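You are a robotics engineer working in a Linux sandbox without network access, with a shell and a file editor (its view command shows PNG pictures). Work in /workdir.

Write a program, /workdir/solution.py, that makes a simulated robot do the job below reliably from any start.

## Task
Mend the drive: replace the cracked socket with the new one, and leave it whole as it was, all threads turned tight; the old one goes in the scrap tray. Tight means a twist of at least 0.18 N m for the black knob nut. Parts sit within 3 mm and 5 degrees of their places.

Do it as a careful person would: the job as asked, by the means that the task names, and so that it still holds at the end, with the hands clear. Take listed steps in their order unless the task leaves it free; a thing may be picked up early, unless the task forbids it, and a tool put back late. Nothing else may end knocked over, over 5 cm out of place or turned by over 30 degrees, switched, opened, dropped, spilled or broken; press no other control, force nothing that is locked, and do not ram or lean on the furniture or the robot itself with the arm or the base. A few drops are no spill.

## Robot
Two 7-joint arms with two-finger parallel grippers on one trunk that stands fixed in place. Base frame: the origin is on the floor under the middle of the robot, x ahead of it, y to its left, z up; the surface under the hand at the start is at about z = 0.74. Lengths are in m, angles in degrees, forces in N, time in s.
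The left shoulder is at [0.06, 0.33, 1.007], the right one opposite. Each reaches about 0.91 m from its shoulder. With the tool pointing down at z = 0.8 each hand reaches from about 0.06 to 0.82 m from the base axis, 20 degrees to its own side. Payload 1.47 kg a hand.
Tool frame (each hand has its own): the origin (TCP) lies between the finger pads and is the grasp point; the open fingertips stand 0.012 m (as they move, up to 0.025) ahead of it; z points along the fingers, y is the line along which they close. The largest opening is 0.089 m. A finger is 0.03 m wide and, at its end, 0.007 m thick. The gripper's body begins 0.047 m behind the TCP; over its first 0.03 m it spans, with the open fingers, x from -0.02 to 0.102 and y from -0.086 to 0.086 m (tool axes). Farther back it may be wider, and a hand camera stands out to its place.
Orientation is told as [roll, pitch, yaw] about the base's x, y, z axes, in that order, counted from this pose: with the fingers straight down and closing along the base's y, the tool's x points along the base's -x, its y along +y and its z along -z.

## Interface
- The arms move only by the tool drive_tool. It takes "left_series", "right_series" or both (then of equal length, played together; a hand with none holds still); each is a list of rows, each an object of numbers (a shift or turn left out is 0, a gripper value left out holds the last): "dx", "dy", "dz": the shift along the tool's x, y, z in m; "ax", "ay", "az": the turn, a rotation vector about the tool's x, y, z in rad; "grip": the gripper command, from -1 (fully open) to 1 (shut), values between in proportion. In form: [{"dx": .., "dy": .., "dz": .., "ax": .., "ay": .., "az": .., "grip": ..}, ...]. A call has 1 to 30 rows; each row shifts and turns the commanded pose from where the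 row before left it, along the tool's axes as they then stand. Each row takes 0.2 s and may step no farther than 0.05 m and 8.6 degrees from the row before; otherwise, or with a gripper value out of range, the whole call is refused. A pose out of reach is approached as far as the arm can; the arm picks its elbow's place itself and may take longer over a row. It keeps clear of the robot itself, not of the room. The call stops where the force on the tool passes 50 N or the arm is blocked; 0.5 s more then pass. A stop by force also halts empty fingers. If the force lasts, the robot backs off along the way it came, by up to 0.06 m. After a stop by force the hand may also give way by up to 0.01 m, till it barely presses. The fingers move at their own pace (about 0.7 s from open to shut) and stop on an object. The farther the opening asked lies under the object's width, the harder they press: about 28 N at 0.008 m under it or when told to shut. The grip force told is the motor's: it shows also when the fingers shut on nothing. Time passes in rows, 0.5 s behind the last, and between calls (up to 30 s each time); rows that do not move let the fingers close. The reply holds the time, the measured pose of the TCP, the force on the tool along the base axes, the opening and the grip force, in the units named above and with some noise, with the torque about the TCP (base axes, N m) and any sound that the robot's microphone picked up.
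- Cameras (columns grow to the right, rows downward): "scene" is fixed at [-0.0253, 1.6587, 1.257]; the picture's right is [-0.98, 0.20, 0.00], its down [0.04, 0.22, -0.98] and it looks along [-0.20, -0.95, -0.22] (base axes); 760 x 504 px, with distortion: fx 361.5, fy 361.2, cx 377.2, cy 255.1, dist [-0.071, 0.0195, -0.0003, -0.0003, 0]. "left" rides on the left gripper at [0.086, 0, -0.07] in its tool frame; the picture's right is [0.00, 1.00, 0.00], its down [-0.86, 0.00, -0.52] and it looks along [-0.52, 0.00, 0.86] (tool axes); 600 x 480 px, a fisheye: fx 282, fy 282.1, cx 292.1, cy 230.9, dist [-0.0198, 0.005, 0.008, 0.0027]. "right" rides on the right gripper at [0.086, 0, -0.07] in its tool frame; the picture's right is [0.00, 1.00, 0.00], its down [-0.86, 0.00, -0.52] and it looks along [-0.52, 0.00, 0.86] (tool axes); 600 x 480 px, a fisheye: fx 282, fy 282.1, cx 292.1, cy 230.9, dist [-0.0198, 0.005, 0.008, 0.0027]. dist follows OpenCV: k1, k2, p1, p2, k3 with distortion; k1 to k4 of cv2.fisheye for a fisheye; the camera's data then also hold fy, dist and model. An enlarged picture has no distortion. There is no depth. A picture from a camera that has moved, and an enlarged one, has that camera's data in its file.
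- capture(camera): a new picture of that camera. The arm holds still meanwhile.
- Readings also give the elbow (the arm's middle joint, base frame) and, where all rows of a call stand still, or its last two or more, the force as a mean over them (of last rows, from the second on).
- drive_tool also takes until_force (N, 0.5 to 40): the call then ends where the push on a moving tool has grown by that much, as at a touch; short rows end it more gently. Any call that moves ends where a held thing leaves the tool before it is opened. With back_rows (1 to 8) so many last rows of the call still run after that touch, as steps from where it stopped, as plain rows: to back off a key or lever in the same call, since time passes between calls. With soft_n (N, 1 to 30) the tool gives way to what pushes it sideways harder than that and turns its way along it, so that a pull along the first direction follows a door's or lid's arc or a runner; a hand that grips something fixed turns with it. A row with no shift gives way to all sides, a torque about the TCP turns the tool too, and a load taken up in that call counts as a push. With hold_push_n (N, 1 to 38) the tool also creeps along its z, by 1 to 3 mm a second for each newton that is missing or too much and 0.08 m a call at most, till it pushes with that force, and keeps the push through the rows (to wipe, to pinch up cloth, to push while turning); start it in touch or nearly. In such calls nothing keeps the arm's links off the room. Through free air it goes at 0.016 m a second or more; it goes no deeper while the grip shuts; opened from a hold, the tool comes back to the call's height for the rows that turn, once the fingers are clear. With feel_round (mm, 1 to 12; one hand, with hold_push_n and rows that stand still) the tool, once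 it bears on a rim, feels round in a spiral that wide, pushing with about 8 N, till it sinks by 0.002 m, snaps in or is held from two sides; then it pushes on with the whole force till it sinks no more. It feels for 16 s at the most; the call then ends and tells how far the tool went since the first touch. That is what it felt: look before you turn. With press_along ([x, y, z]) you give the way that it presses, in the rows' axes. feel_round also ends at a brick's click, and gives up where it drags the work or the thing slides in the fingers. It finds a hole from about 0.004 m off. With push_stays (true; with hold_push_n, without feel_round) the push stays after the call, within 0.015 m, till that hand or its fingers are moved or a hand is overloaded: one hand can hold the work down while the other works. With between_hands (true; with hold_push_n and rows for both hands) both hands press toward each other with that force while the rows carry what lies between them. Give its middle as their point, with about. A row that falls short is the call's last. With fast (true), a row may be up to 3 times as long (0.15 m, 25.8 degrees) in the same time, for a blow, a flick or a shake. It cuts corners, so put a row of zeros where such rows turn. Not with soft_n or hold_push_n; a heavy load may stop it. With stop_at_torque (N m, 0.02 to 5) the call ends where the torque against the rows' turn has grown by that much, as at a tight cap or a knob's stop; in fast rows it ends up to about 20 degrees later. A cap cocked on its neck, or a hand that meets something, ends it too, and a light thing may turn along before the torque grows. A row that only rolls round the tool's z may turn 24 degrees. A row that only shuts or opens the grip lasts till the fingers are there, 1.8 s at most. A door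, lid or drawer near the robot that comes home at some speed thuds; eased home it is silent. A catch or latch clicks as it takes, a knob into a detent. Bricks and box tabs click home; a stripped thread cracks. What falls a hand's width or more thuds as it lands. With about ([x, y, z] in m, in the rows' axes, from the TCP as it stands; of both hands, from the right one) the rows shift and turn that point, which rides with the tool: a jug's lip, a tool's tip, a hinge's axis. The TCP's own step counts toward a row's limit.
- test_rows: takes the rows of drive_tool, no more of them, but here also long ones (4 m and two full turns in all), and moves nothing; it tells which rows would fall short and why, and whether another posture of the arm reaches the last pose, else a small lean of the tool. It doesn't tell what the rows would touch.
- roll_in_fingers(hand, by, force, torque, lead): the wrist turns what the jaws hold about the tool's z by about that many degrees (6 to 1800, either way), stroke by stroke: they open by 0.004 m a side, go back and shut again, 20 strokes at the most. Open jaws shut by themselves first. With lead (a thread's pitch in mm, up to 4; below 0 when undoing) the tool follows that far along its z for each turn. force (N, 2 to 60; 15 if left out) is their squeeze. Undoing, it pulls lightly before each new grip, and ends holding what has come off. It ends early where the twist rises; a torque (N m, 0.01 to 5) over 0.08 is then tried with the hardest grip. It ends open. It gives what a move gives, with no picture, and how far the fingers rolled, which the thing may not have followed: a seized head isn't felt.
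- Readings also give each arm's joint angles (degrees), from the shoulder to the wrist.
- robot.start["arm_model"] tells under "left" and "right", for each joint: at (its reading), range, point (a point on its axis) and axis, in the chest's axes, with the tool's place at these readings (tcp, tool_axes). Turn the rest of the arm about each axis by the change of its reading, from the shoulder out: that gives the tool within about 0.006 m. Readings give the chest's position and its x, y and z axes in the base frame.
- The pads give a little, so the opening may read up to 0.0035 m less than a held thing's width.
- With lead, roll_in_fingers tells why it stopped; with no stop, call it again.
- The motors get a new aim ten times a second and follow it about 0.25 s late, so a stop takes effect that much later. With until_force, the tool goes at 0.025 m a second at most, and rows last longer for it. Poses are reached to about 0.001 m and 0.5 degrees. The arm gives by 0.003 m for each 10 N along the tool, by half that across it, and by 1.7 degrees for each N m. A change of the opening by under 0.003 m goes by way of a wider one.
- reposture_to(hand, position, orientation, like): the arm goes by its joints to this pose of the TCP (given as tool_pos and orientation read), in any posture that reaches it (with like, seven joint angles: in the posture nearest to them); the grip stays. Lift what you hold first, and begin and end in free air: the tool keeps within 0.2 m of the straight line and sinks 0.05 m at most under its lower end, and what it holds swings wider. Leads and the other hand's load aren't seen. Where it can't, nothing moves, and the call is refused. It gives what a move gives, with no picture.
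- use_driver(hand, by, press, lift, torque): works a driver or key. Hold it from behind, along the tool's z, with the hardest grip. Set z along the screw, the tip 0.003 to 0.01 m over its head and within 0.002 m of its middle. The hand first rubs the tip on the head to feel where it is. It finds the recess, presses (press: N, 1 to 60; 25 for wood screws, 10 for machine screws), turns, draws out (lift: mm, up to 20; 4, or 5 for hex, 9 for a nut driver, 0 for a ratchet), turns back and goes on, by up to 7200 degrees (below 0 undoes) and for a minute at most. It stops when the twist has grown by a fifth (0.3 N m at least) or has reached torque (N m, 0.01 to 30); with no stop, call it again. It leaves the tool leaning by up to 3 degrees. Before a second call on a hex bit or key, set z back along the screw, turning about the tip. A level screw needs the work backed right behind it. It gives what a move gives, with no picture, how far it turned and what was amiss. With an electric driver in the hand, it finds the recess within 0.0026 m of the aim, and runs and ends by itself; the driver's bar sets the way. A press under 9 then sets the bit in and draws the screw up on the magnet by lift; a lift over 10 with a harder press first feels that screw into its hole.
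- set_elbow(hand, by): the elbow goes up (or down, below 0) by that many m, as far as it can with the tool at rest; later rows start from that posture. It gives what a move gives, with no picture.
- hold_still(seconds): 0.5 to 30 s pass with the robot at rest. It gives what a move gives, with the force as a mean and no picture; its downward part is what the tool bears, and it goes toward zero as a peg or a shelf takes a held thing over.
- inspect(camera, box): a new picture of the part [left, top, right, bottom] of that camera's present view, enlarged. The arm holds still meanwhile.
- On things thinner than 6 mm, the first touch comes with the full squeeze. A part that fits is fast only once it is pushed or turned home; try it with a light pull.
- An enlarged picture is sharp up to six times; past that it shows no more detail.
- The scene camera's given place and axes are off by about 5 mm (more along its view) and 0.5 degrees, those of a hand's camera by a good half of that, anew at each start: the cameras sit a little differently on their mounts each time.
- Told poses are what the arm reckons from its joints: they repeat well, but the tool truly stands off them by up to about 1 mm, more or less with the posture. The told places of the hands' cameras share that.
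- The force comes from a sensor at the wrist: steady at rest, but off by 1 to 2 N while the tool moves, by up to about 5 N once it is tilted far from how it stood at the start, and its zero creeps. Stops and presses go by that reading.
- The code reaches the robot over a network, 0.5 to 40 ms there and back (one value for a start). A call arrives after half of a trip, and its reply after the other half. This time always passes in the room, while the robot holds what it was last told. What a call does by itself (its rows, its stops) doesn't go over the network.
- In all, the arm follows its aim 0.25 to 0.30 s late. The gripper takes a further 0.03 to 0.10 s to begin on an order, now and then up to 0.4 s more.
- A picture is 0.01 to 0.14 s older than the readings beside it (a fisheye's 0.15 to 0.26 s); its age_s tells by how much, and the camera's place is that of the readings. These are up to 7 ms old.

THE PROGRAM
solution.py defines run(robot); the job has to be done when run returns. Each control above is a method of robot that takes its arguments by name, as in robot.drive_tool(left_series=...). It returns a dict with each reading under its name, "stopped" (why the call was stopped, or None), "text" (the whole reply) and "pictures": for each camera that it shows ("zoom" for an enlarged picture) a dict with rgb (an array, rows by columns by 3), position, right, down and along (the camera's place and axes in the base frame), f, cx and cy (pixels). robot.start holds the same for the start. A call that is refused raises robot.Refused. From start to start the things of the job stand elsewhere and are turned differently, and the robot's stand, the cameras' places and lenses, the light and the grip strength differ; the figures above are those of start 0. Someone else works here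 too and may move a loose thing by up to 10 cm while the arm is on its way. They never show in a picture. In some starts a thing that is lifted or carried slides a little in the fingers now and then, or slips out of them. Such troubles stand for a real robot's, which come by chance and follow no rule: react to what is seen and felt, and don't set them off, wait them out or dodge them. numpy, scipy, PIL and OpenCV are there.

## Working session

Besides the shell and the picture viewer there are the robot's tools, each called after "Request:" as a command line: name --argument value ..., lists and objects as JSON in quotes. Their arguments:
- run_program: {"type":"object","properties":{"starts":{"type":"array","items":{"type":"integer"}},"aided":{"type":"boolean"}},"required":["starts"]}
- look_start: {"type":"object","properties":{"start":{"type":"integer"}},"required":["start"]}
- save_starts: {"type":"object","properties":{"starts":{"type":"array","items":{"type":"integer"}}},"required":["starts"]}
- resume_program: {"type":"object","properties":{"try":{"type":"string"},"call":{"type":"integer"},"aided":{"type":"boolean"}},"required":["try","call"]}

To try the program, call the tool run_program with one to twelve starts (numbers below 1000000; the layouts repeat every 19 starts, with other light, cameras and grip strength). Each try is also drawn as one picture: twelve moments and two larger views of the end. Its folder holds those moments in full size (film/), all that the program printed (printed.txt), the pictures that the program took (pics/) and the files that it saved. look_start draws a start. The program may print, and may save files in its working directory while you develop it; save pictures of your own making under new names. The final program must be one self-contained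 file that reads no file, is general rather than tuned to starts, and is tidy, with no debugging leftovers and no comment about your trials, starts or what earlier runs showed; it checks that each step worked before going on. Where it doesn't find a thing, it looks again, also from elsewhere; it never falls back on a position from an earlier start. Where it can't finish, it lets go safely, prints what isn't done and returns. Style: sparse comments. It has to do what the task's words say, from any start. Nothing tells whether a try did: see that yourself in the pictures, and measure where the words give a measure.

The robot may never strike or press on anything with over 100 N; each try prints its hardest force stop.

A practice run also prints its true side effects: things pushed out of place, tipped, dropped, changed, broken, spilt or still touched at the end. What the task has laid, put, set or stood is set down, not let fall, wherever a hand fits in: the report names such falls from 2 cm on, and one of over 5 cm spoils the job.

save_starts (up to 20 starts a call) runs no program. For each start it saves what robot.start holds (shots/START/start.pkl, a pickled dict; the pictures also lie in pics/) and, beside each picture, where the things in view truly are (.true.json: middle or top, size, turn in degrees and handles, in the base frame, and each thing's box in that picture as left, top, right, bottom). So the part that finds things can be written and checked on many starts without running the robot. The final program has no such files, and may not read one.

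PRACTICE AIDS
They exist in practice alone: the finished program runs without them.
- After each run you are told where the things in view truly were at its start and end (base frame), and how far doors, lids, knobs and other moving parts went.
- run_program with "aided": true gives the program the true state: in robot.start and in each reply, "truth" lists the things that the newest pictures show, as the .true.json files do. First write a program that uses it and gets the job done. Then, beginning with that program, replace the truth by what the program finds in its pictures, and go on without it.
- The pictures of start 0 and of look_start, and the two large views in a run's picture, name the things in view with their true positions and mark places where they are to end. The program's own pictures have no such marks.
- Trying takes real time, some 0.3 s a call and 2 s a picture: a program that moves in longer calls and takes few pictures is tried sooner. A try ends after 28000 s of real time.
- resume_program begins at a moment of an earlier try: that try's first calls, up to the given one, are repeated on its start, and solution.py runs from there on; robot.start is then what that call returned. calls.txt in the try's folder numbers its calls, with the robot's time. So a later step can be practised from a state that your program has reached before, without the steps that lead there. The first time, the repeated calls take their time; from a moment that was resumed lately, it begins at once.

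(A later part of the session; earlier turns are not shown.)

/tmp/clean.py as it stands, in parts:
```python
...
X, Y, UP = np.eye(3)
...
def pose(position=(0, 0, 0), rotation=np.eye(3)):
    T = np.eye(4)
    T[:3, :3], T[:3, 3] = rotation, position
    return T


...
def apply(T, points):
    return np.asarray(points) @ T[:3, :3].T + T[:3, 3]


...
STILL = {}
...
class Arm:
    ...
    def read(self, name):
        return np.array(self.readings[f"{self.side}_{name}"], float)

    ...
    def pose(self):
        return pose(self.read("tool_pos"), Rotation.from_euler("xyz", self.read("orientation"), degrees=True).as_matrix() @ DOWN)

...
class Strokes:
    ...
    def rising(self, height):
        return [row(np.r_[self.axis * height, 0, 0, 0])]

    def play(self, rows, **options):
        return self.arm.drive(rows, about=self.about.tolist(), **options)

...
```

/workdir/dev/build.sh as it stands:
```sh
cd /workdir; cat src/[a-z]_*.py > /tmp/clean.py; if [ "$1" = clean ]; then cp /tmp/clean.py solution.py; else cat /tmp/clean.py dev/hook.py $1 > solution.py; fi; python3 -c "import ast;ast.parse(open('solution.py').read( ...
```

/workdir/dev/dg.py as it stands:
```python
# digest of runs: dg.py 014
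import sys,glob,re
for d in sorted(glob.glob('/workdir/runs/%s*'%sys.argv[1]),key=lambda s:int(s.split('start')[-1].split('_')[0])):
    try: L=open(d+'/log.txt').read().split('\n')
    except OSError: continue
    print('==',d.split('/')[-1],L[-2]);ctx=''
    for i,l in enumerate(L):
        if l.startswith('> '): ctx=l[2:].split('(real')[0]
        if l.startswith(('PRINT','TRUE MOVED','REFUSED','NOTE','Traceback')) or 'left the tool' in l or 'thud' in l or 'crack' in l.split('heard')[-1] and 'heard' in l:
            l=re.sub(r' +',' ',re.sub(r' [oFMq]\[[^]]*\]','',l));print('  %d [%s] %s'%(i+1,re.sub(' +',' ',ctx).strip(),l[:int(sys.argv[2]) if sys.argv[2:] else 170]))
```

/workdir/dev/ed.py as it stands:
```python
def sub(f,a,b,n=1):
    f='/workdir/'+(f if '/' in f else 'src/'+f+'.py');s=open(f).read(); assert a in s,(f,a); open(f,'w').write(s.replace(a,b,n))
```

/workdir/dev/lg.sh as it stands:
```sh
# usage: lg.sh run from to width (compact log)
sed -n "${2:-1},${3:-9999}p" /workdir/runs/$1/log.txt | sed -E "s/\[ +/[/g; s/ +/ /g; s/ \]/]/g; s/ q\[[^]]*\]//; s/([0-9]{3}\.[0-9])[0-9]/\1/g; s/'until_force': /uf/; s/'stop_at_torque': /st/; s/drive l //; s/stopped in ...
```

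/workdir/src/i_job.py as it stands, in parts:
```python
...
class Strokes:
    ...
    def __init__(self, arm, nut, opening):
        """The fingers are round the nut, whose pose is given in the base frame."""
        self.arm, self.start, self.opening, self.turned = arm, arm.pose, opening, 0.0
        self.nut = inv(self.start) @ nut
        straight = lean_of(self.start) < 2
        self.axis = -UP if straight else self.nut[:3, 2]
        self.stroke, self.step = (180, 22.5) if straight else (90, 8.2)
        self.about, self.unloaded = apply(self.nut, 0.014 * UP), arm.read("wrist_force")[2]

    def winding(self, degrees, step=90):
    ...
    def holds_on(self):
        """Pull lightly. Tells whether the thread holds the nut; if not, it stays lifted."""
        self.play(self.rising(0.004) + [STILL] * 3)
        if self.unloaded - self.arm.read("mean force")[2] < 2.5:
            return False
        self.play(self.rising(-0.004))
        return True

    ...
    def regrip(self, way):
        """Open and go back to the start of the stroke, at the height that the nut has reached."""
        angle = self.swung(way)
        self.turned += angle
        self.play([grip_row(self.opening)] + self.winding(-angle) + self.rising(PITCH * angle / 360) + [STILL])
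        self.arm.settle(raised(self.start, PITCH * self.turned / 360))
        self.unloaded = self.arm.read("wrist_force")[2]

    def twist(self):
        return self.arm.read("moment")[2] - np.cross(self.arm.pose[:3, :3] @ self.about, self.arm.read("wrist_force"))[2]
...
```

```bash
cd /workdir && bash dev/lg.sh 017_start49 121 175 170; echo ...; grep -n "not come loose" runs/017_start49/log.txt | head -3
```

```text
 fit [14] dull m0.85 [662.8 83.55 739.8] y-65.1 t0.2 d[-0.51 -0.21 0.02 -0.08 0.02 0.15] | second knob nut m0.91 [707.1 -11.24 863.9] y-59.5 t0.1 d[-0.01 0.16 0.18 -0.03 
 true {[0.657, 0.081, 0.805] y-65.0 t0} {[0.594, 0.181, 0.762] y-176.0 t180} {[0.708, -0.011, 0.873] y-65.0 t0}
 c114 t211 n15 {uf5.0} p[705.7 -3.4 897.7] o[0.2 18.9 98.1] F[0.3 -0.8 -0.9] M[0.08 0.02 0.] w38.3 
 fit [15] second knob nut m0.89 [706.9 -11.08 864.3] y-59.5 t0.0 d[-0.26 0.16 0.37 -0.03 -0. -0.03] | 
 true {[0.594, 0.181, 0.762] y-176.0 t180} {[0.708, -0.011, 0.873] y-65.0 t0}
> unscrew left second knob nut lean 19 w29 (real 274)
 c116 t215 n14 {'soft_n': 1} p[698.9 -12.5 898.2] o[0.3 18.8 -172.2] F[0.4 -1.28 -0.53] M[0.06 -0.07 0.05] w29.3 
 c117 t217 n4 p[699. -12.5 898.2] o[0.1 18.7 -172.4] F[3.25 -3.68 -5.25] M[0.15 -0.11 0.01] w29.3 
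 c118 t217 n1 p[698.9 -12.5 898.2] o[0.2 18.8 -172.4] F[1. -2.8 -0.5] M[0.16 -0.04 0.01] w29.3 
 c119 t221 n14 p[705.4 -2.6 898.1] o[0.2 18.7 98.5] F[0.7 -0.7 -1.3] M[0.06 0.09 -0.02] w38.3 
 c120 t224 n14 {'soft_n': 1} p[698.1 -12.5 898.3] o[0.2 18.6 -172.6] F[0.61 -3.17 0.08] M[0.03 -0.01 -0.03] w28.7 
 c121 t226 n4 p[698.1 -12.5 898.3] o[0.1 18.6 -172.7] F[2.64 -4.61 -4.33] M[0.02 -0.1 -0.04] w29.3 
 c122 t226 n1 p[698.1 -12.6 898.3] o[0.1 18.6 -172.6] F[-0.3 -3.2 0.3] M[0.1 0.01 0.] w29.3 
 c123 t230 n14 p[705.1 -2.9 898.4] o[0.5 18.9 97.9] F[0.7 -0.6 -1.] M[0.05 0.1 -0.03] w38.3 
 c124 t234 n14 {'soft_n': 1} p[697.9 -12.7 898.7] o[0.4 18.5 -172.2] F[0.74 -1.86 -0.11] M[0.06 -0.02 -0.01] w28.7 
 c125 t235 n4 p[697.9 -12.7 898.7] o[0.3 18.5 -172.3] F[3.19 -3.97 -4.75] M[0.04 -0.08 -0.01] w28.7 
 c126 t236 n1 p[697.9 -12.7 898.7] o[0.3 18.5 -172.3] F[0.9 -2.9 -0.5] M[0.09 -0.01 -0.02] w28.7 
 c127 t239 n14 p[704.2 -2.8 899.1] o[0.7 19. 98.4] F[0.7 -0.9 -1.5] M[0.05 0.1 -0.02] w38.3 
 c128 t240 n2 p[706. -3.4 898.6] o[0.1 18.6 98.2] F[0.5 -0.5 -1.6] M[0. 0.05 -0.01] w38.3 
 c129 t244 n14 {'soft_n': 1} p[698.9 -12.7 898.8] o[0.2 18.3 -172.3] F[0.41 -3.07 0.01] M[0.04 0.04 -0.03] w28.7 
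 c130 t245 n4 p[698.9 -12.7 898.8] o[0.2 18.3 -172.3] F[1.46 -3.48 -3.26] M[-0.02 -0.07 -0.03] w28.7 
 c131 t246 n1 p[698.9 -12.7 898.8] o[0.2 18.3 -172.3] F[1.47 -3.5 -3.33] M[-0.01 -0.08 -0.03] w28.7 
 c132 t248 n5 {uf15} p[698.9 -10.8 902.5] o[-0.2 17.3 -172.1] F[4.8 -4.6 -10.2] M[0.03 0.08 -0.05] w28.7 row 5 TOUCH 
 c133 t249 n2 {uf15} p[698.9 -12.8 899.9] o[0.2 18.5 -172.2] F[4.8 -4.5 -9.1] M[0.17 0.03 -0.05] w28.7 
 c134 t250 n1 p[699.2 -12.9 900.2] o[0.2 18.6 -172.2] F[-0.63 -0.35 -1.14] M[0.02 -0.03 0.01] w38.3 
 c135 t252 n7 p[675.4 -13.4 967.8] o[0.2 18.2 -172.2] F[-0.2 -0.2 -0.6] M[0.04 -0.06 0.01] w38.3 
PRINT Stopped: it does not come loose. Not done: second knob nut; guard; spring pack; motor; keeper; cracked socket; new socket.
> recover (real 336)
 c136 t253 n2 p[675.3 -13.3 979.4] o[0.2 18.2 -172.2] F[-0.1 0. -0.4] M[0. -0.03 0.] w38.3 
 c137 repos l t256 n0 p[279.3 490.5 1097.1] o[0.3 0.1 -144.] F[0.4 0.4 0.] M[-0.05 0.06 0.03] w38.3 
 c138 t257 n3 p[280.5 489.6 1096.8] o[-0.5 -0.1 -144.] F[0.11 0.13 0.08] M[0. 0.02 0.] w38.3 
END real 339
...
147:PRINT Stopped: it does not come loose. Not done: second knob nut; guard; spring pack; motor; keeper; cracked socket; new socket.
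```

```bash
cd /workdir && cat dev/ed.py && python3 - <<'E'
exec(open('/workdir/dev/ed.py').read())
sub('i_job','''        self.play(self.rising(0.004) + [STILL] * 3)
        if self.unloaded - self.arm.read("mean force")[2] < 2.5:
            return False
''','''        height = self.arm.pose[2, 3]
        self.play(self.rising(0.004) + [STILL] * 2)
        if self.arm.pose[2, 3] - height > 0.0018:
            return False
''')
sub('i_job','''        self.about, self.unloaded = apply(self.nut, 0.014 * UP), arm.read("wrist_force")[2]
''','''        self.about = apply(self.nut, 0.014 * UP)
''')
sub('i_job','''        self.unloaded = self.arm.read("wrist_force")[2]

''','''
''')
E
grep -n "unloaded" src/*; python3 dev/dg.py 017 150 | grep -v NOTE; grep -n -A12 "> start_thread" runs/016_start19/log.txt | sed -E 's/ +/ /g' | cut -c1-170 | head -20
```

```text
def sub(f,a,b,n=1):
    f='/workdir/'+(f if '/' in f else 'src/'+f+'.py');s=open(f).read(); assert a in s,(f,a); open(f,'w').write(s.replace(a,b,n))
== 017_start20 END real 704
  92 [unscrew left first knob nut lean 0 w29]  c82 drive l t167 n5 p[667.6 385.6 875.1] w36.8 heard: thud
  286 [pick left motor lean 0 w52] TRUE MOVED tension spring pack [ 496. 237. 867. -154. 62.] [ 494. 237. 880. -149. 73.]
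  290 [pick left motor lean 0 w52] TRUE MOVED pulley guard [ 507. 362. 758. -144. 90.] [ 470. 424. 758. -171. 90.]
  291 [pick left motor lean 0 w52] TRUE MOVED tension spring pack [ 494. 237. 880. -149. 73.] [544. 295. 759. 45. 0.]
  292 [pick left motor lean 0 w52]  c274 drive l t474 n10 p[474.6 385.3 878.7] w54.0 heard: thud
  405 [pick left new socket lean 0 w67]  c384 drive l t633 n8 p[537.5 194.6 899.6] w74.8 heard: thud
  424 [recover] PRINT The drive is mended.
== 017_start21 END real 530
  195 [unscrew left second knob nut lean 0 w29]  c183 drive l t342 n9 p[569.1 18.3 930.7] w37.1 heard: thud
  258 [pick left spring pack lean 0 w12] PRINT Stopped: the drive or the tray is not where it was. Not done: spring pack; motor; keeper; cracked socket; new socket.
== 017_start22 END real 689
  103 [unscrew left first knob nut lean 0 w29]  c87 drive l t174 n5 p[515.9 340.6 940.7] w37.1 heard: thud
  210 [unscrew left second knob nut lean 0 w29]  c186 drive l t349 n5 p[430.1 -48.7 893.7] w37.1 heard: thud
  248 [pick left guard lean 0 w37]  c223 drive l t398 n5 p[345.4 114.8 920.9] w43.9 heard: thud
  323 [pick left motor lean 0 w52]  c296 drive l t493 n5 p[334.8 206. 911.4] w60.5 heard: thud
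  325 [recover]  c297 drive l t494 n4 p[335. 206.3 941.6] w60.5 heard: thud
  391 [pick left cracked socket lean 0 w67] PRINT Stopped: the fingers met something on the way to it. Not done: cracked socket; new socket.
== 017_start23 END real 743
  94 [unscrew left first knob nut lean 0 w29]  c84 drive l t174 n8 p[539.8 278.1 922.1] w37.2 heard: thud
  195 [unscrew left second knob nut lean 0 w29]  c183 drive l t340 n5 p[673.1 130.4 878.4] w37.2 heard: thud
  233 [pick left guard lean 0 w37]  c220 drive l t390 n5 p[653.3 205.4 920.7] w43.9 heard: thud
  304 [pick left motor lean 0 w52] TRUE MOVED tension spring pack [514. 133. 867. -81. 6.] [460. 252. 749. 84. 75.]
  306 [pick left motor lean 0 w52] TRUE MOVED tension spring pack [460. 252. 749. 84. 75.] [448. 269. 747. 60. 90.]
  310 [pick left motor lean 0 w52] TRUE MOVED pulley guard [632. 207. 763. -89. 62.] [ 725. 193. 758. -127. 90.]
  441 [recover] PRINT The drive is mended.
== 017_start24 END real 681
  97 [unscrew left first knob nut lean 0 w29]  c87 drive l t175 n8 p[562.4 122.9 931.5] w37.2 heard: thud
  231 [pick left guard lean 0 w37]  c218 drive l t390 n5 p[396.9 11.1 922.9] w44.0 heard: thud
  301 [pick left motor lean 0 w52] TRUE MOVED tension spring pack [521. -26. 866. -84. 15.] [449. -18. 747. 132. 0.]
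  302 [pick left motor lean 0 w52]  c287 drive l t479 n7 {'until_force': 15} p[576.9 53.6 888. ] w54.0 heard: thud
  306 [pick left motor lean 0 w52] TRUE MOVED drive leaflet [798. -90. 873. -91. 0.] [810. -91. 873. -95. 0.]
  373 [pick left cracked socket lean 0 w67] PRINT Stopped: the fingers met something on the way to it. Not done: cracked socket; new socket.
== 017_start25 END real 841
  98 [unscrew left first knob nut lean 0 w29]  c88 drive l t180 n5 p[648.6 199.5 932.3] w37.1 heard: thud
  293 [pick left guard lean 0 w37]  c274 drive l t520 n5 p[522.1 9.3 894.9] w43.9 heard: thud
  370 [pick left motor lean 0 w52] TRUE MOVED pulley guard [526. 12. 754. -86. 0.] [562. 16. 754. -91. 0.]
  371 [pick left motor lean 0 w52] TRUE MOVED tension spring pack [588. 106. 747. -77. 0.] [593. 106. 747. -89. 0.]
  409 [pick left keeper lean 0 w22] TRUE MOVED pulley guard [562. 16. 754. -91. 0.] [541. 15. 754. -79. 0.]
  410 [pick left keeper lean 0 w22] TRUE MOVED tension spring pack [593. 106. 747. -89. 0.] [595. 135. 747. -96. 0.]
  503 [recover] PRINT The drive is mended.
== 017_start26 END real 475
  98 [unscrew left first knob nut lean 0 w29]  c88 drive l t177 n6 p[655.7 220.9 938.8] w37.1 heard: thud
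  226 [pick left guard lean 0 w37]  c213 drive l t383 n12 p[546.6 278.6 924.6] w0.0 stopped in row 9 (left hand): the held thing left the tool 
  227 [pick left guard lean 0 w37] PRINT Stopped: it slipped out of the fingers. Not done: guard; spring pack; motor; keeper; cracked socket; new socket.
== 017_start27 END real 734
  102 [unscrew left first knob nut lean 0 w29]  c92 drive l t186 n5 p[517.9 429.9 884.1] w36.7 heard: thud
  312 [pick left motor lean 0 w52] TRUE MOVED pulley guard [659. 327. 758. -53. 90.] [648. 316. 758. -42. 90.]
  445 [recover] PRINT The drive is mended.
== 017_start28 END real 695
  85 [unscrew left first knob nut lean 0 w29]  c75 drive l t162 n5 p[650.7 330.6 931.7] w36.8 heard: thud
  171 [unscrew left second knob nut lean 0 w29]  c159 drive l t315 n5 p[657.4 101.1 876. ] w36.8 heard: thud
  247 [pick left spring pack lean 0 w12]  c233 drive l t424 n8 p[494. 273.5 914.1] w20.0 heard: thud
  284 [pick left motor lean 0 w52] TRUE MOVED pulley guard [ 452. 311. 754. -111. 0.] [ 429. 320. 754. -107. 0.]
  287 [pick left motor lean 0 w52] TRUE MOVED pulley guard [ 429. 320. 754. -107. 0.] [399. 322. 754. -99. 0.]
  418 [recover] PRINT The drive is mended.
== 017_start29 END real 750
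  94 [unscrew left first knob nut lean 0 w29]  c84 drive l t177 n7 p[556.5 269. 921.6] w37.2 heard: thud
  193 [unscrew left second knob nut lean 0 w29]  c181 drive l t347 n5 p[522.2 384.8 939.5] w37.2 heard: thud
  270 [pick left spring pack lean 0 w12]  c256 drive l t455 n5 p[518.1 384.7 886.4] w18.9 heard: thud
  307 [pick left motor lean 0 w52]  c292 drive l t504 n9 p[500.8 220.3 968. ] w60.3 heard: thud
  350 [pick left keeper lean 0 w22] TRUE MOVED pulley guard [524. 416. 754. 5. 0.] [523. 427. 754. 5. 0.]
  351 [pick left keeper lean 0 w22] TRUE MOVED tension spring pack [520. 385. 747. 0. 0.] [525. 393. 747. -11. 0.]
  444 [recover] PRINT The drive is mended.
== 017_start31 END real 512
  239 [pick left spring pack lean 0 w12]  c227 drive l t413 n16 {'until_force': 5.0} p[497.3 134.2 919.1] w28.1 stopped in row 11 (left hand): TOUCH heard: thud, thud
  240 [pick left spring pack lean 0 w12] PRINT Stopped: the fingers met something on the way to it. Not done: spring pack; motor; keeper; cracked socket; new socket.
  242 [recover] TRUE MOVED pulley guard [ 541. 113. 891. -123. 11.] [ 656. 22. 756. -112. 0.]
  243 [recover]  c228 drive l t414 n3 p[497.6 134.1 948.4] w28.1 heard: thud, thud
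== 017_start49 END real 339
  94 [unscrew left first knob nut lean 0 w29]  c84 drive l t172 n7 p[604.3 208.4 938.1] w37.1 heard: thud
  147 [unscrew left second knob nut lean 19 w29] PRINT Stopped: it does not come loose. Not done: second knob nut; guard; spring pack; motor; keeper; cracked socket; new socket.
132:> start_thread left (real 230)
133- c105 drive l t204 n9 {'until_force': 3} p[551.1 12.9 904.1] o[ -0.3 -0.2 -121.8] F[-1.8 -0.4 0. ] M[0. 0.02 0. ] w29.2 q[33 25 0 94 0 61 91] stopped in row 5 (left h
134- c106 drive l t209 n17 {'stop_at_torque': 0.1} p[551.3 13.1 903.6] o[ 0.3 0. 58.4] F[-4.7 1.8 -1.4] M[-0.08 0.01 0.04] w29.2 q[ 10 28 28 93 -15 63 -80] 
135- c107 drive l t211 n4 p[551.3 13.1 903.6] o[ 0.3 0. 58.4] F[-2.8 0.09 -8.76] M[-0.06 -0.02 0. ] w29.2 q[ 10 28 28 93 -15 62 -80] 
136- c108 drive l t212 n1 p[551.3 13.1 903.6] o[ 0.2 0. 58.4] F[-5.4 2.2 -2.9] M[-0.02 0.06 0. ] w29.2 q[ 10 28 28 93 -15 62 -80] 
137- c109 drive l t213 n1 p[551.3 13.1 903.8] o[ 0.2 0. 58.3] F[-0.24 0.08 -0.08] M[-0.01 0. 0.01] w38.4 q[ 10 28 29 94 -15 62 -80] 
138- c110 drive l t215 n6 p[553. 12.6 974.8] o[ 0.1 0. 58.4] F[-0.1 0.1 -0.1] M[-0.01 -0.01 0.01] w38.4 q[ 10 25 30 86 -13 73 -81] 
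139- fit [15] dull m0.77 [568.48 117.28 740.56] y-99.9 t0.0 d[-0.96 1.04 0.16 0. 0.01 -0.38] | second knob nut m0.91 [550.56 13.8 870.18] y-99.8 t0.3 d[ 0.1 -0.02 0.07 -0
140- true {[0.563, 0.118, 0.805] y-100.0 t0 z[0.74, 0.87]} {[0.587, 0.22, 0.873] y-100.0 t0 z[0.863, 0.883]} {[0.551, 0.013, 0.879] y-106.0 t0 z[0.869, 0.889]}
141-> screw_down second knob nut (real 243)
142- c112 repos l t220 n0 p[550.8 14.3 980.3] o[ -0.1 0.1 -122.3] F[0.1 0. 0.2] M[0.01 0.02 0. ] w38.4 q[35 22 -3 86 1 72 90] 
143- c113 drive l t221 n3 p[549.8 13. 974.2] o[ -0.1 0.1 -122.4] F[-0.2 0. 0. ] M[ 0.01 -0.03 0. ] w38.4 q[35 22 -3 87 1 71 90] 
144- c114 drive l t222 n1 p[549.8 13.1 974.1] o[ -0.1 0.1 -122.4] F[-0.07 0.02 0.04] M[ 0.01 -0.01 0.01] w38.4 q[35 22 -3 87 1 71 90] 
```

```bash
cd /workdir && bash dev/build.sh
```

```text
1585 solution.py
```

Request:
run_program --starts '[100,101,102,103,104,106]' --aided true

```text
start 100: the program ran to its end; ended at 937 s after 528 calls; force stops 0; side effects: none; picture: runs/018_start100/film.png
truly, at the start (base frame, m): drive frame middle [0.571, 0.012, 0.805], turned -91.0 degrees; new socket middle [0.472, -0.223, 0.752], turned -15.0 degrees; keeper block middle [0.577, -0.036, 0.846], turned -91.0 degrees; drive motor middle [0.563, 0.04, 0.816], turned -91.0 degrees; pulley guard middle [0.578, 0.012, 0.872], turned -91.0 degrees; tension spring pack middle [0.529, -0.015, 0.864], turned -91.0 degrees; black knob nut middle [0.58, 0.117, 0.873], turned -91.0 degrees; black knob nut middle [0.576, -0.093, 0.873], turned -91.0 degrees; cracked socket middle [0.577, -0.018, 0.828], turned -91.0 degrees; scrap tray top [0.509, -0.418, 0.744], turned -81.0 degrees
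truly, at the end (base frame, m): drive frame middle [0.57, 0.012, 0.805], turned -91.0 degrees; new socket middle [0.576, -0.018, 0.828], turned -91.0 degrees; keeper block middle [0.576, -0.036, 0.846], turned -91.0 degrees; drive motor middle [0.563, 0.041, 0.816], turned -91.0 degrees; pulley guard middle [0.577, 0.013, 0.872], turned -91.0 degrees; tension spring pack middle [0.528, -0.015, 0.864], turned -91.0 degrees; black knob nut middle [0.578, 0.117, 0.873], turned 60.0 degrees; black knob nut middle [0.575, -0.093, 0.873], turned 39.0 degrees; cracked socket middle [0.509, -0.417, 0.756], turned -99.0 degrees; scrap tray top [0.509, -0.418, 0.744], turned -81.0 degrees; scrap tray middle [0.509, -0.418, 0.752], turned -84.0 degrees
The drive is mended.

start 101: the program ran to its end; ended at 1128 s after 596 calls; force stops 0; side effects: none; picture: runs/018_start101/film.png
truly, at the start (base frame, m): drive frame middle [0.672, 0.097, 0.805], turned -87.0 degrees; new socket middle [0.518, 0.235, 0.752], turned 47.0 degrees; keeper block middle [0.681, 0.05, 0.846], turned -87.0 degrees; drive motor middle [0.662, 0.125, 0.816], turned -87.0 degrees; pulley guard middle [0.678, 0.098, 0.872], turned -87.0 degrees; tension spring pack middle [0.632, 0.068, 0.864], turned -87.0 degrees; black knob nut middle [0.673, 0.203, 0.873], turned -87.0 degrees; black knob nut middle [0.684, -0.007, 0.873], turned -87.0 degrees; cracked socket middle [0.68, 0.068, 0.828], turned -87.0 degrees; scrap tray top [0.78, -0.17, 0.744], turned -129.0 degrees
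truly, at the end (base frame, m): drive frame middle [0.672, 0.098, 0.805], turned -87.0 degrees; new socket middle [0.68, 0.069, 0.828], turned -88.0 degrees; keeper block middle [0.681, 0.05, 0.846], turned -87.0 degrees; drive motor middle [0.662, 0.127, 0.816], turned -87.0 degrees; pulley guard middle [0.678, 0.099, 0.872], turned -87.0 degrees; tension spring pack middle [0.631, 0.068, 0.864], turned -87.0 degrees; black knob nut middle [0.673, 0.203, 0.873], turned 60.0 degrees; black knob nut middle [0.683, -0.007, 0.873], turned -129.0 degrees; cracked socket middle [0.781, -0.174, 0.756], turned -105.0 degrees; scrap tray top [0.78, -0.17, 0.744], turned -129.0 degrees
The drive is mended.

start 102: the program ran to its end; ended at 935 s after 535 calls; force stops 0; side effects: none; picture: runs/018_start102/film.png
truly, at the start (base frame, m): drive frame middle [0.574, 0.179, 0.805], turned -152.0 degrees; new socket middle [0.449, -0.222, 0.752], turned -54.0 degrees; keeper block middle [0.535, 0.15, 0.846], turned -152.0 degrees; drive motor middle [0.595, 0.2, 0.816], turned -152.0 degrees; pulley guard middle [0.577, 0.173, 0.872], turned -152.0 degrees; tension spring pack middle [0.53, 0.202, 0.864], turned -152.0 degrees; black knob nut middle [0.669, 0.223, 0.873], turned -152.0 degrees; black knob nut middle [0.484, 0.123, 0.873], turned -152.0 degrees; cracked socket middle [0.551, 0.159, 0.828], turned -152.0 degrees; scrap tray top [0.665, -0.208, 0.744], turned -79.0 degrees
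truly, at the end (base frame, m): drive frame middle [0.57, 0.182, 0.805], turned -152.0 degrees; new socket middle [0.548, 0.163, 0.828], turned -152.0 degrees; keeper block middle [0.531, 0.154, 0.846], turned -152.0 degrees; drive motor middle [0.592, 0.203, 0.816], turned -152.0 degrees; pulley guard middle [0.573, 0.177, 0.872], turned -152.0 degrees; tension spring pack middle [0.527, 0.206, 0.864], turned -152.0 degrees; black knob nut middle [0.666, 0.226, 0.873], turned -39.0 degrees; black knob nut middle [0.481, 0.127, 0.873], turned -169.0 degrees; cracked socket middle [0.666, -0.207, 0.756], turned 98.0 degrees; scrap tray top [0.665, -0.208, 0.744], turned -79.0 degrees
guard: it does not sit right
The drive is mended.

start 103: the program ran to its end; ended at 932 s after 518 calls; force stops 0; side effects: none; picture: runs/018_start103/film.png
truly, at the start (base frame, m): drive frame middle [0.615, 0.238, 0.805], turned -41.0 degrees; new socket middle [0.566, -0.06, 0.752], turned 179.0 degrees; keeper block middle [0.655, 0.211, 0.846], turned -41.0 degrees; drive motor middle [0.588, 0.25, 0.816], turned -41.0 degrees; pulley guard middle [0.619, 0.242, 0.872], turned -41.0 degrees; tension spring pack middle [0.608, 0.188, 0.864], turned -41.0 degrees; black knob nut middle [0.54, 0.311, 0.873], turned -41.0 degrees; black knob nut middle [0.698, 0.174, 0.873], turned -41.0 degrees; cracked socket middle [0.641, 0.223, 0.828], turned -41.0 degrees; scrap tray top [0.693, -0.025, 0.744], turned -100.0 degrees; scrap tray middle [0.693, -0.025, 0.752], turned -103.0 degrees
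truly, at the end (base frame, m): drive frame middle [0.615, 0.237, 0.805], turned -41.0 degrees; new socket middle [0.641, 0.223, 0.828], turned -41.0 degrees; keeper block middle [0.655, 0.21, 0.846], turned -41.0 degrees; drive motor middle [0.588, 0.25, 0.816], turned -41.0 degrees; pulley guard middle [0.62, 0.242, 0.872], turned -41.0 degrees; tension spring pack middle [0.608, 0.188, 0.864], turned -40.0 degrees; black knob nut middle [0.539, 0.311, 0.873], turned -49.0 degrees; black knob nut middle [0.698, 0.174, 0.873], turned -76.0 degrees; cracked socket middle [0.693, -0.026, 0.756], turned -118.0 degrees; scrap tray top [0.693, -0.025, 0.744], turned -100.0 degrees
new socket: the new socket is not where it was
The drive is mended.

start 104: the program ran to its end; ended at 970 s after 532 calls; force stops 0; side effects: none; picture: runs/018_start104/film.png
truly, at the start (base frame, m): drive frame middle [0.599, 0.245, 0.805], turned -112.0 degrees; new socket middle [0.522, -0.177, 0.752], turned 171.0 degrees; keeper block middle [0.586, 0.198, 0.846], turned -112.0 degrees; drive motor middle [0.602, 0.274, 0.816], turned -112.0 degrees; pulley guard middle [0.605, 0.242, 0.872], turned -112.0 degrees; tension spring pack middle [0.55, 0.235, 0.864], turned -112.0 degrees; black knob nut middle [0.645, 0.339, 0.873], turned -112.0 degrees; black knob nut middle [0.565, 0.145, 0.873], turned -112.0 degrees; cracked socket middle [0.594, 0.215, 0.828], turned -112.0 degrees; scrap tray top [0.515, 0.001, 0.744], turned 180.0 degrees; scrap tray middle [0.515, 0.001, 0.752], turned 177.0 degrees
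truly, at the end (base frame, m): drive frame middle [0.598, 0.245, 0.805], turned -112.0 degrees; new socket middle [0.593, 0.215, 0.828], turned -113.0 degrees; keeper block middle [0.586, 0.198, 0.846], turned -113.0 degrees; drive motor middle [0.602, 0.275, 0.816], turned -112.0 degrees; pulley guard middle [0.603, 0.242, 0.872], turned -112.0 degrees; tension spring pack middle [0.549, 0.235, 0.864], turned -112.0 degrees; black knob nut middle [0.644, 0.339, 0.873], turned -144.0 degrees; black knob nut middle [0.564, 0.145, 0.873], turned -168.0 degrees; cracked socket middle [0.515, 0.002, 0.756], turned -137.0 degrees; scrap tray top [0.515, 0.001, 0.744], turned 180.0 degrees; brass thumb nut middle [0.525, -0.625, 0.748], turned -90.0 degrees
keeper: the fingers met something on the way to it
The drive is mended.

start 106: the program ran to its end; ended at 1188 s after 631 calls; force stops 0; side effects: none; picture: runs/018_start106/film.png
truly, at the start (base frame, m): drive frame middle [0.658, 0.081, 0.805], turned -65.0 degrees; new socket middle [0.48, -0.063, 0.752], turned -143.0 degrees; keeper block middle [0.684, 0.04, 0.846], turned -65.0 degrees; drive motor middle [0.638, 0.104, 0.816], turned -65.0 degrees; pulley guard middle [0.664, 0.084, 0.872], turned -65.0 degrees; tension spring pack middle [0.632, 0.039, 0.864], turned -65.0 degrees; black knob nut middle [0.619, 0.179, 0.873], turned -65.0 degrees; black knob nut middle [0.708, -0.011, 0.873], turned -65.0 degrees; cracked socket middle [0.676, 0.057, 0.828], turned -65.0 degrees; scrap tray top [0.583, -0.246, 0.744], turned -117.0 degrees; scrap tray middle [0.583, -0.246, 0.752], turned -120.0 degrees
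truly, at the end (base frame, m): drive frame middle [0.657, 0.081, 0.805], turned -65.0 degrees; new socket middle [0.675, 0.057, 0.828], turned -65.0 degrees; keeper block middle [0.683, 0.04, 0.846], turned -65.0 degrees; drive motor middle [0.637, 0.103, 0.816], turned -65.0 degrees; pulley guard middle [0.663, 0.084, 0.872], turned -66.0 degrees; tension spring pack middle [0.63, 0.038, 0.864], turned -65.0 degrees; black knob nut middle [0.619, 0.179, 0.873], turned 18.0 degrees; black knob nut middle [0.706, -0.012, 0.873], turned -42.0 degrees; cracked socket middle [0.585, -0.246, 0.756], turned -90.0 degrees; scrap tray top [0.583, -0.246, 0.744], turned -117.0 degrees
The drive is mended.
```

```bash
cd /workdir; python3 dev/dg.py 018 200; ls runs/018_start100 | grep -v '^v[0-9]'
```

```text
== 018_start100 END real 1683
  670 [screw_down first knob nut] PRINT The drive is mended.
== 018_start101 END real 1858
  742 [screw_down first knob nut] PRINT The drive is mended.
== 018_start102 END real 1586
  485 [push_home left] PRINT guard: it does not sit right
  688 [screw_down first knob nut] PRINT The drive is mended.
== 018_start103 END real 1583
  321 [pick left new socket lean 5 w67] PRINT new socket: the new socket is not where it was
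  341 [recover] NOTE located new socket [566.28 -60.75 741.18] y177.6 t0.0 m0.57 {[0.566, -0.06, 0.752] y179.0 t0 z[0.74, 0.764]} loc046
  669 [screw_down first knob nut] PRINT The drive is mended.
== 018_start104 END real 1607
  352 [pick left keeper lean 0 w22] PRINT keeper: the fingers met something on the way to it
  373 [recover] NOTE located keeper [748.59 232.8 741.64] y-84.0 t0.0 m0.83 {[0.749, 0.233, 0.75] y-84.0 t0 z[0.74, 0.76]} loc053
  677 [screw_down first knob nut] PRINT The drive is mended.
== 018_start106 END real 1926
  781 [screw_down first knob nut] PRINT The drive is mended.
calls.txt
film
film.png
log.txt
pics
printed.txt
solution.py
```

```bash
cd /workdir && NOM=1 bash dev/lg.sh 018_start102 455 520 210; echo; NOM=1 bash dev/lg.sh 018_start103 314 325 210; echo;  NOM=1 bash dev/lg.sh 018_start104 342 356 210
```

```text
> pick left guard lean 0 w37 (real 974)
 c348 t577 n2 p[527.1 203.2 979.8] o[0.4 0.2 -152.] F[0. 0. -0.2] w27.9 
 c349 repos l t579 n0 p[521.5 309.4 979.6] o[0. -0.1 -152.1] F[-0.1 0.3 0.1] w27.9 
 c350 t581 n6 p[520.9 311.3 845.] o[0.1 0. -152.1] F[-0.1 0.3 0.4] w27.9 
 c351 t582 n1 p[520.9 311.3 845.] o[0.1 0. -152.1] F[0.06 0.11 0.15] w54.0 
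 fit [68] guard m0.83 [520.8 310.3 740.3] y-152.1 t0.1 d[-0.11 -0.03 0.38 0.02 -0.05 -0.04] | 
 true {[0.521, 0.31, 0.754] y-152.0 t0}
 c353 t586 n16 {uf5.0} p[520.4 310.6 773.8] o[0.1 0. -152.1] F[0. 0. 0.1] w54.0 
 fit [69] guard m0.88 [521. 310.0 740.7] y-151.8 t0.1 d[0.15 -0.29 0.75 -0.02 -0.11 0.36] | 
 true {[0.521, 0.31, 0.754] y-152.0 t0}
 c355 t588 n2 p[521.6 309.7 773.9] o[0.1 0. -152.1] F[0.2 0. 0.1] w54.0 
 c356 t589 n1 p[521.5 309.8 773.9] o[-0.2 0.1 -152.1] F[0.16 0.14 0.22] w36.9 
 c357 t591 n5 {uf15} p[521.1 309.9 789.7] o[-0.2 0.1 -152.1] F[0.2 0.1 -0.3] w36.9 
 fit [70] guard m0.83 [-0.48 -0.08 32.86] r[-0.1 0. -0.2] d[-0.1 0.27 -1.05 0.08 0.15 -0.23] | 
 true {[0.521, 0.31, 0.77] y-152.0 t0}
> install left guard (real 996)
 c359 t594 n12 p[574.8 173.6 931.3] o[-0.2 0.1 -152.1] F[-0.1 0.2 -0.3] w36.9 
 fit [71] guard m0.79 [-0.49 -0.11 32.66] r[-0.1 0. 0.1] d[-0.01 -0.03 -0.2 -0.01 -0.01 0.29] | dull m0.87 [575.0 173.5 739.9] y-152.1 t0.2 d[0.21 0.09 -0.13 -0.02 -0.03 -0.05] | 
 true {[0.575, 0.174, 0.912] y-152.0 t0} {[0.573, 0.18, 0.805] y-152.0 t0}
 c361 t596 n7 {uf5.0} p[575.5 174.2 906.6] o[-0.2 0.1 -152.1] F[0.1 0.1 0.] w36.9 
 fit [72] guard m0.80 [-0.42 -0.4 32.9] r[-0.2 0. 0.] d[0.07 -0.29 0.24 -0.08 -0.01 -0.06] | dull m0.87 [574.8 173.6 739.7] y-152.2 t0.3 d[-0.23 0.16 -0.2 -0.01 -0.04 -0.04] | 
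 true {[0.576, 0.174, 0.887] y-152.0 t0} {[0.573, 0.18, 0.805] y-152.0 t0}
 c363 t598 n2 p[575.3 174.3 905.] o[-0.2 0.1 -152.1] F[0. 0.2 -0.1] w36.9 
> push_home left (real 1011)
 c364 t601 n11 {uf8} p[576.8 173.7 891.4] o[-0.1 0. -152.3] F[-0.3 0.4 1.9] w36.9 row 11 TOUCH 
 c365 t603 n10 {uf12} p[576.8 173.8 891.4] o[-0.1 0. -152.3] F[-0.1 0. 0.6] w36.9 row 9 TOUCH 
 c366 t604 n1 p[576.8 173.8 891.3] o[-0.1 0. -152.3] F[-0.01 0.02 0.26] w53.2 
 c367 t606 n6 p[576.5 174. 962.] o[-0.1 0. -152.3] F[0.1 0. 0.2] w53.2 
 fit [73] dull m0.75 [574.9 174. 739.4] y-152.3 t0.3 d[0.08 0.33 -0.31 0.07 -0.11 -0.16] | guard m0.80 [576.4 173.8 858.6] y-152.3 t0.5 d[0.22 -0.17 0.17 -0.02 -0.37 0.04] | 
 true {[0.573, 0.18, 0.805] y-152.0 t0} {[0.577, 0.174, 0.872] y-152.0 t0}
PRINT guard: it does not sit right
> recover (real 1026)
> pick left guard lean 0 w37 (real 1026)
 c369 t607 n2 p[576.7 173.8 962.7] o[-0.1 0. -152.3] F[0.1 0.1 0.2] w53.2 
 c370 t608 n1 p[576.7 173.8 962.6] o[-0.1 0. -152.3] F[0.05 0.17 0.19] w53.2 
 fit [74] dull m0.72 [574.8 173.8 739.3] y-152.4 t0.3 d[-0.05 -0.17 -0.14 0.01 -0.06 -0.01] | guard m0.81 [576.2 173.6 858.6] y-152.3 t0.4 d[-0.18 -0.16 0. -0.06 -0.4 -0.02] | 
 true {[0.573, 0.18, 0.805] y-152.0 t0} {[0.577, 0.174, 0.872] y-152.0 t0}
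 c372 t612 n15 {uf5.0} p[576.1 173.1 892.6] o[-0.1 0. -152.3] F[0. 0. 0.3] w53.2 
 fit [75] guard m0.77 [576.1 173.8 859.0] y-152.5 t0.1 d[-0.08 0.19 0.39 0.04 -0.08 -0.23] | 
 true {[0.577, 0.174, 0.872] y-152.0 t0}
 c374 t613 n1 p[576.1 173.3 893.1] o[-0.1 0. -152.3] F[-0.19 0.45 0.56] w36.9 
 c375 t615 n6 {uf15} p[576. 173.3 915.3] o[-0.1 0. -152.3] F[-0.1 0. -0.4] w36.9 
 fit [76] guard m0.75 [0.08 -0.66 34.35] r[-0.1 0.1 0.1] d[-0.24 -0.26 -0.07 -0.05 0.08 0.09] | 
 true {[0.576, 0.174, 0.894] y-152.0 t0}
> install left guard (real 1044)
 c377 t616 n3 p[574.6 173.4 932.4] o[-0.1 0. -152.3] F[0.1 0.1 -0.5] w36.9 
 fit [77] guard m0.77 [0.28 -0.32 34.13] r[0. 0.1 0.2] d[0.2 0.34 -0.23 0.17 0.07 0.11] | dull m0.85 [575.2 173.7 739.5] y-152.2 t0.4 d[0.44 -0.06 0.2 0.01 -0.06 0.15] | 
 true {[0.575, 0.174, 0.911] y-152.0 t0} {[0.573, 0.18, 0.805] y-152.0 t0}
 c379 t619 n7 {uf5.0} p[574.7 173.5 906.5] o[0.4 -0.2 -151.8] F[0. 0.2 -0.4] w36.9 
 fit [78] guard m0.76 [0.19 -0.54 33.93] r[-0. 0.1 0.1] d[-0.09 -0.22 -0.2 -0.04 -0.07 -0.07] | dull m0.89 [574.9 173.8 739.6] y-152.2 t0.4 d[-0.32 0.12 0.13 -0.02 -0.04 -0.] | 
 true {[0.575, 0.174, 0.886] y-152.0 t0} {[0.573, 0.18, 0.805] y-152.0 t0}
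> push_home left (real 1053)
 c381 t622 n11 {uf8} p[574.8 173.4 893.2] o[-0.1 0. -151.9] F[0.2 0.1 0.2] w36.9 row 11 TOUCH 
 c382 t624 n10 {uf12} p[575.1 173.4 893.2] o[-0.1 0. -152.] F[-0.5 0.6 1.4] w36.9 row 9 TOUCH 
 c383 t625 n1 p[575. 173.4 893.2] o[-0.1 0. -152.] F[0.04 0.1 0.37] w53.2 
 c384 t627 n6 p[575.1 173.8 963.] o[-0.1 0. -152.] F[-0.1 0.2 0.] w53.2 
 fit [79] dull m0.73 [575.1 173.9 739.4] y-152.3 t0.4 d[0.2 0.03 -0.22 0. 0.02 -0.13] | guard m0.81 [575.4 173.9 858.9] y-152.0 t0.4 d[0.45 -0.07 -0.37 -0.13 -0.38 0.12] | 
 true {[0.573, 0.18, 0.805] y-152.0 t0} {[0.576, 0.174, 0.872] y-152.0 t0}
> carry second knob nut (real 1068)
> pick left second knob nut lean 0 w29 (real 1068)
 c386 t629 n2 p[574.8 173. 979.8] o[-0.1 0. -152.] F[0.3 0.1 0.] w53.2 
 c387 repos l t630 n0 p[535.3 9.2 980.] o[-0.1 -0.3 148.1] F[0.2 0.3 -0.2] w53.2 
 c388 t632 n6 p[535.7 9.9 844.4] o[0.1 0.3 148.1] F[0. 0.3 0.2] w53.2 
 c389 t633 n1 p[535.4 10. 844.6] o[0.1 0.4 148.1] F[-0.01 0.11 0.05] w38.0 
 fit [80] second knob nut m0.89 [534.9 10.25 740.1] y-54.2 t0.0 d[-0.15 0.38 0.18 -0. 0. 0.02] | 
 true {[0.716, 0.34, 0.75] y-63.0 t0} {[0.536, 0.01, 0.75] y120.0 t0}

> pick left new socket lean 5 w67 (real 739)
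 c239 t426 n5 p[668.1 -12.4 979.9] o[0.1 4.7 152.4] F[0.1 0.2 -0.2] w76.7 
 c240 repos l t428 n0 p[563.7 -55.6 980.7] o[-0.1 4.9 87.3] F[0.7 0.2 0.3] w76.7 
 c241 t430 n6 p[563.5 -55.4 833.2] o[0. 5.2 87.4] F[0.2 0.1 -0.1] w76.7 
 c242 t431 n1 p[563.1 -55.8 834.] o[-0.1 5.2 87.3] F[0.2 0.08 0.4] w76.7 
 fit [40] new socket m0.26 [564.9 -64.43 738.0] y-179.0 t0.1 d[1.6 -1.07 -0.02 0. -0. 3.67] | 
 true {[0.566, -0.06, 0.752] y179.0 t0}
PRINT new socket: the new socket is not where it was
> recover (real 747)
 c244 t432 n3 p[563.4 -53.3 863.2] o[-0.1 5.2 87.3] F[0.9 0.1 0.1] w76.7 
 c245 t434 n4 p[563.7 -53.3 980.8] o[-0.1 5.2 87.4] F[0.1 0.2 0.2] w76.7 
 c246 repos l t436 n0 p[544.4 -71.4 1020.2] o[0. -0.1 22.] F[0.6 0.3 0.4] w76.7 

 true {[0.598, 0.245, 0.805] y-112.0 t0} {[0.594, 0.215, 0.828] y-112.0 t0}
> carry keeper (real 787)
> pick left keeper lean 0 w22 (real 787)
 c269 t466 n3 p[594.9 217.2 980.6] o[1.3 -0.3 157.7] F[-0.2 0. 0.1] w76.7 
 c270 repos l t468 n0 p[715.9 190.7 980.1] o[0.2 0. -172.7] F[-0.2 -0.1 0.6] w76.7 
 c271 t469 n6 p[714.8 190.1 840.9] o[-0.4 0. -173.3] F[-0.1 0.2 0.3] w76.7 
 c272 t471 n1 p[714.8 190.2 840.9] o[-0.4 0. -173.3] F[-0.27 0.01 0.18] w40.0 
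 fit [47] keeper m1.00 [715.0 190.1 740.3] y-83.0 t0.0 d[-0.44 -0.05 0.32 -0. 0.01 0.01] | 
 true {[0.716, 0.191, 0.75] y-83.0 t0}
 c274 t475 n15 {uf5.0} p[715.7 189.8 776.8] o[0.1 -0.1 -172.8] F[-0.7 0.1 1.3] w40.0 row 15 TOUCH 
PRINT keeper: the fingers met something on the way to it
> recover (real 797)
 c275 t476 n4 p[715.6 189.7 806.8] o[0.2 -0.1 -172.8] F[-0.4 0. 0.2] w40.0 
 c276 t478 n5 p[715. 190.1 979.6] o[0.2 -0.1 -172.8] F[-0.3 0.3 0.] w40.0 
 c277 t479 n1 p[715. 190.1 979.7] o[0.2 -0.1 -172.8] F[-0.33 0.02 0.18] w74.7 
```

```bash
cd /workdir && grep -H "NOTE" runs/017_*/log.txt | sed -E 's#runs/017_start##; s#/log.txt:NOTE dropped##; s/ +/ /g; s/\[ /[/g' | sort -k2,3 | awk '{print}' | cut -c1-110
```

```text
20 cracked socket on from z132 D [-3. -8. 83.] tilt 90 foot 59 moved 33 v 62
23 cracked socket on from z132 D [38. 1. 90.] tilt 91 foot 74 moved 8 v 62
25 cracked socket on from z141 D [36. 2. 89.] tilt 91 foot 73 moved 24 v 62
27 cracked socket on from z149 D [31. 0. 91.] tilt 7 foot 76 moved 21 v 64
28 cracked socket on from z141 D [38. 0. 91.] tilt 8 foot 76 moved 13 v 62
29 cracked socket on from z131 D [6. -3. 90.] tilt 12 foot 72 moved 23 v 62
20 first knob nut off from z100 D [-203. -11. 10.] tilt 0 foot 0 moved 13 v 8
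21 first knob nut off from z75 D [-205. -3. 10.] tilt 0 foot 0 moved 22 v 8
22 first knob nut off from z168 D [-205. 15. 15.] tilt 90 foot -6 moved 39 v 8
23 first knob nut on from z147 D [-160. 6. 10.] tilt 0 foot 0 moved 39 v 8
24 first knob nut on from z158 D [-64. 102. 10.] tilt 180 foot 0 moved 102 v 8
25 first knob nut on from z158 D [-103. -51. 27.] tilt 90 foot 9 moved 22 v 8
26 first knob nut on from z164 D [-106. -137. 10.] tilt 180 foot 0 moved 112 v 8
27 first knob nut off from z110 D [-195. 78. 10.] tilt 0 foot 0 moved 12 v 10
28 first knob nut on from z157 D [-85. 152. 15.] tilt 90 foot -2 moved 157 v 8
29 first knob nut on from z147 D [-279. -147. 10.] tilt 180 foot 0 moved 203 v 8
31 first knob nut on from z155 D [-97. -6. 133.] tilt 0 foot 123 moved 14 v 8
49 first knob nut on from z164 D [-117. -22. 22.] tilt 180 foot 12 moved 27 v 8
20 guard off from z54 D [-73. -116. 18.] tilt 90 foot 0 moved 29 v 26
22 guard off from z147 D [53. -160. 15.] tilt 0 foot 0 moved 14 v 26
23 guard off from z148 D [-27. 78. 23.] tilt 62 foot 0 moved 53 v 26
24 guard off from z148 D [9. -183. 15.] tilt 0 foot 0 moved 36 v 26
25 guard off from z121 D [78. -156. 15.] tilt 0 foot 0 moved 10 v 26
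27 guard off from z97 D [-25. 91. 18.] tilt 90 foot 0 moved 49 v 28
28 guard off from z131 D [-6. -167. 15.] tilt 0 foot 0 moved 23 v 26
29 guard off from z69 D [-227. -29. 14.] tilt 0 foot 0 moved 10 v 26
21 guard on from z158 D [-4. -16. 140.] tilt 42 foot 117 moved 14 v 26
31 guard on from z158 D [22. -2. 150.] tilt 3 foot 128 moved 7 v 26
20 keeper off from z66 D [-56. 146. 11.] tilt 90 foot 0 moved 12 v 53
29 keeper off from z141 D [-185. -22. 10.] tilt 0 foot 0 moved 13 v 53
22 keeper on from z140 D [80. -3. 86.] tilt 35 foot 69 moved 39 v 53
23 keeper on from z140 D [-69. -61. 22.] tilt 90 foot 12 moved 103 v 53
24 keeper on from z141 D [83. 1. 85.] tilt 160 foot 72 moved 22 v 53
25 keeper on from z140 D [19. -92. 18.] tilt 82 foot 0 moved 97 v 53
27 keeper on from z149 D [83. -8. 84.] tilt 22 foot 70 moved 3 v 55
28 keeper on from z140 D [87. 84. 10.] tilt 90 foot 0 moved 93 v 53
20 motor off from z91 D [36. -126. 39.] tilt 81 foot -28 moved 108 v 44
22 motor off from z62 D [-246. -41. -704.] tilt 88 foot -759 moved 238 v 44
25 motor off from z54 D [118. -269. 4.] tilt 90 foot -52 moved 113 v 44
27 motor off from z100 D [-165. 208. 36.] tilt 88 foot -19 moved 110 v 46
28 motor off from z47 D [-62. -86. 42.] tilt 88 foot -4 moved 75 v 44
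23 motor on from z118 D [-40. 96. 41.] tilt 97 foot -19 moved 97 v 44
24 motor on from z117 D [-90. 105. 49.] tilt 95 foot -10 moved 86 v 44
29 motor on from z118 D [-34. -53. 36.] tilt 96 foot -29 moved 87 v 44
20 new socket on from z132 D [29. 165. 10.] tilt 90 foot 0 moved 129 v 71
23 new socket on from z141 D [-3. -26. 87.] tilt 0 foot 76 moved 10 v 71
25 new socket on from z130 D [-53. -32. 24.] tilt 91 foot 12 moved 86 v 71
27 new socket on from z141 D [18. 0. 112.] tilt 2 foot 100 moved 12 v 73
28 new socket on from z148 D [30. 3. 113.] tilt 3 foot 100 moved 10 v 71
29 new socket on from z140 D [101. -68. 23.] tilt 9 foot 7 moved 101 v 71
20 second knob nut on from z148 D [112. 6. 133.] tilt 0 foot 123 moved 5 v 17
21 second knob nut on from z157 D [149. -143. 12.] tilt 39 foot -8 moved 156 v 17
22 second knob nut off from z121 D [201. -54. 10.] tilt 0 foot 0 moved 19 v 17
23 second knob nut off from z104 D [53. 116. 10.] tilt 0 foot 0 moved 9 v 17
24 second knob nut on from z158 D [113. 10. 133.] tilt 0 foot 123 moved 17 v 17
25 second knob nut on from z157 D [109. -12. 133.] tilt 0 foot 123 moved 11 v 17
26 second knob nut off from z71 D [123. 119. 10.] tilt 0 foot 0 moved 10 v 17
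27 second knob nut off from z53 D [24. 132. 10.] tilt 0 foot 0 moved 6 v 19
28 second knob nut off from z103 D [108. 109. 10.] tilt 0 foot 0 moved 21 v 17
29 second knob nut off from z165 D [-101. -29. 22.] tilt 0 foot 12 moved 95 v 17
31 second knob nut on from z165 D [88. 6. 133.] tilt 0 foot 123 moved 19 v 17
20 spring pack on from z147 D [27. -40. 127.] tilt 56 foot 117 moved 20 v 35
22 spring pack on from z147 D [-21. -101. 7.] tilt 90 foot 0 moved 60 v 35
23 spring pack on from z147 D [37. -44. 127.] tilt 6 foot 117 moved 7 v 35
24 spring pack on from z148 D [40. -54. 126.] tilt 15 foot 116 moved 3 v 35
25 spring pack off from z101 D [-12. -88. 7.] tilt 0 foot 0 moved 65 v 35
27 spring pack on from z147 D [17. -132. 7.] tilt 90 foot 0 moved 68 v 37
28 spring pack on from z147 D [-28. -62. 19.] tilt 0 foot 12 moved 89 v 35
29 spring pack off from z119 D [-197. -36. 7.] tilt 0 foot 0 moved 15 v 35
```

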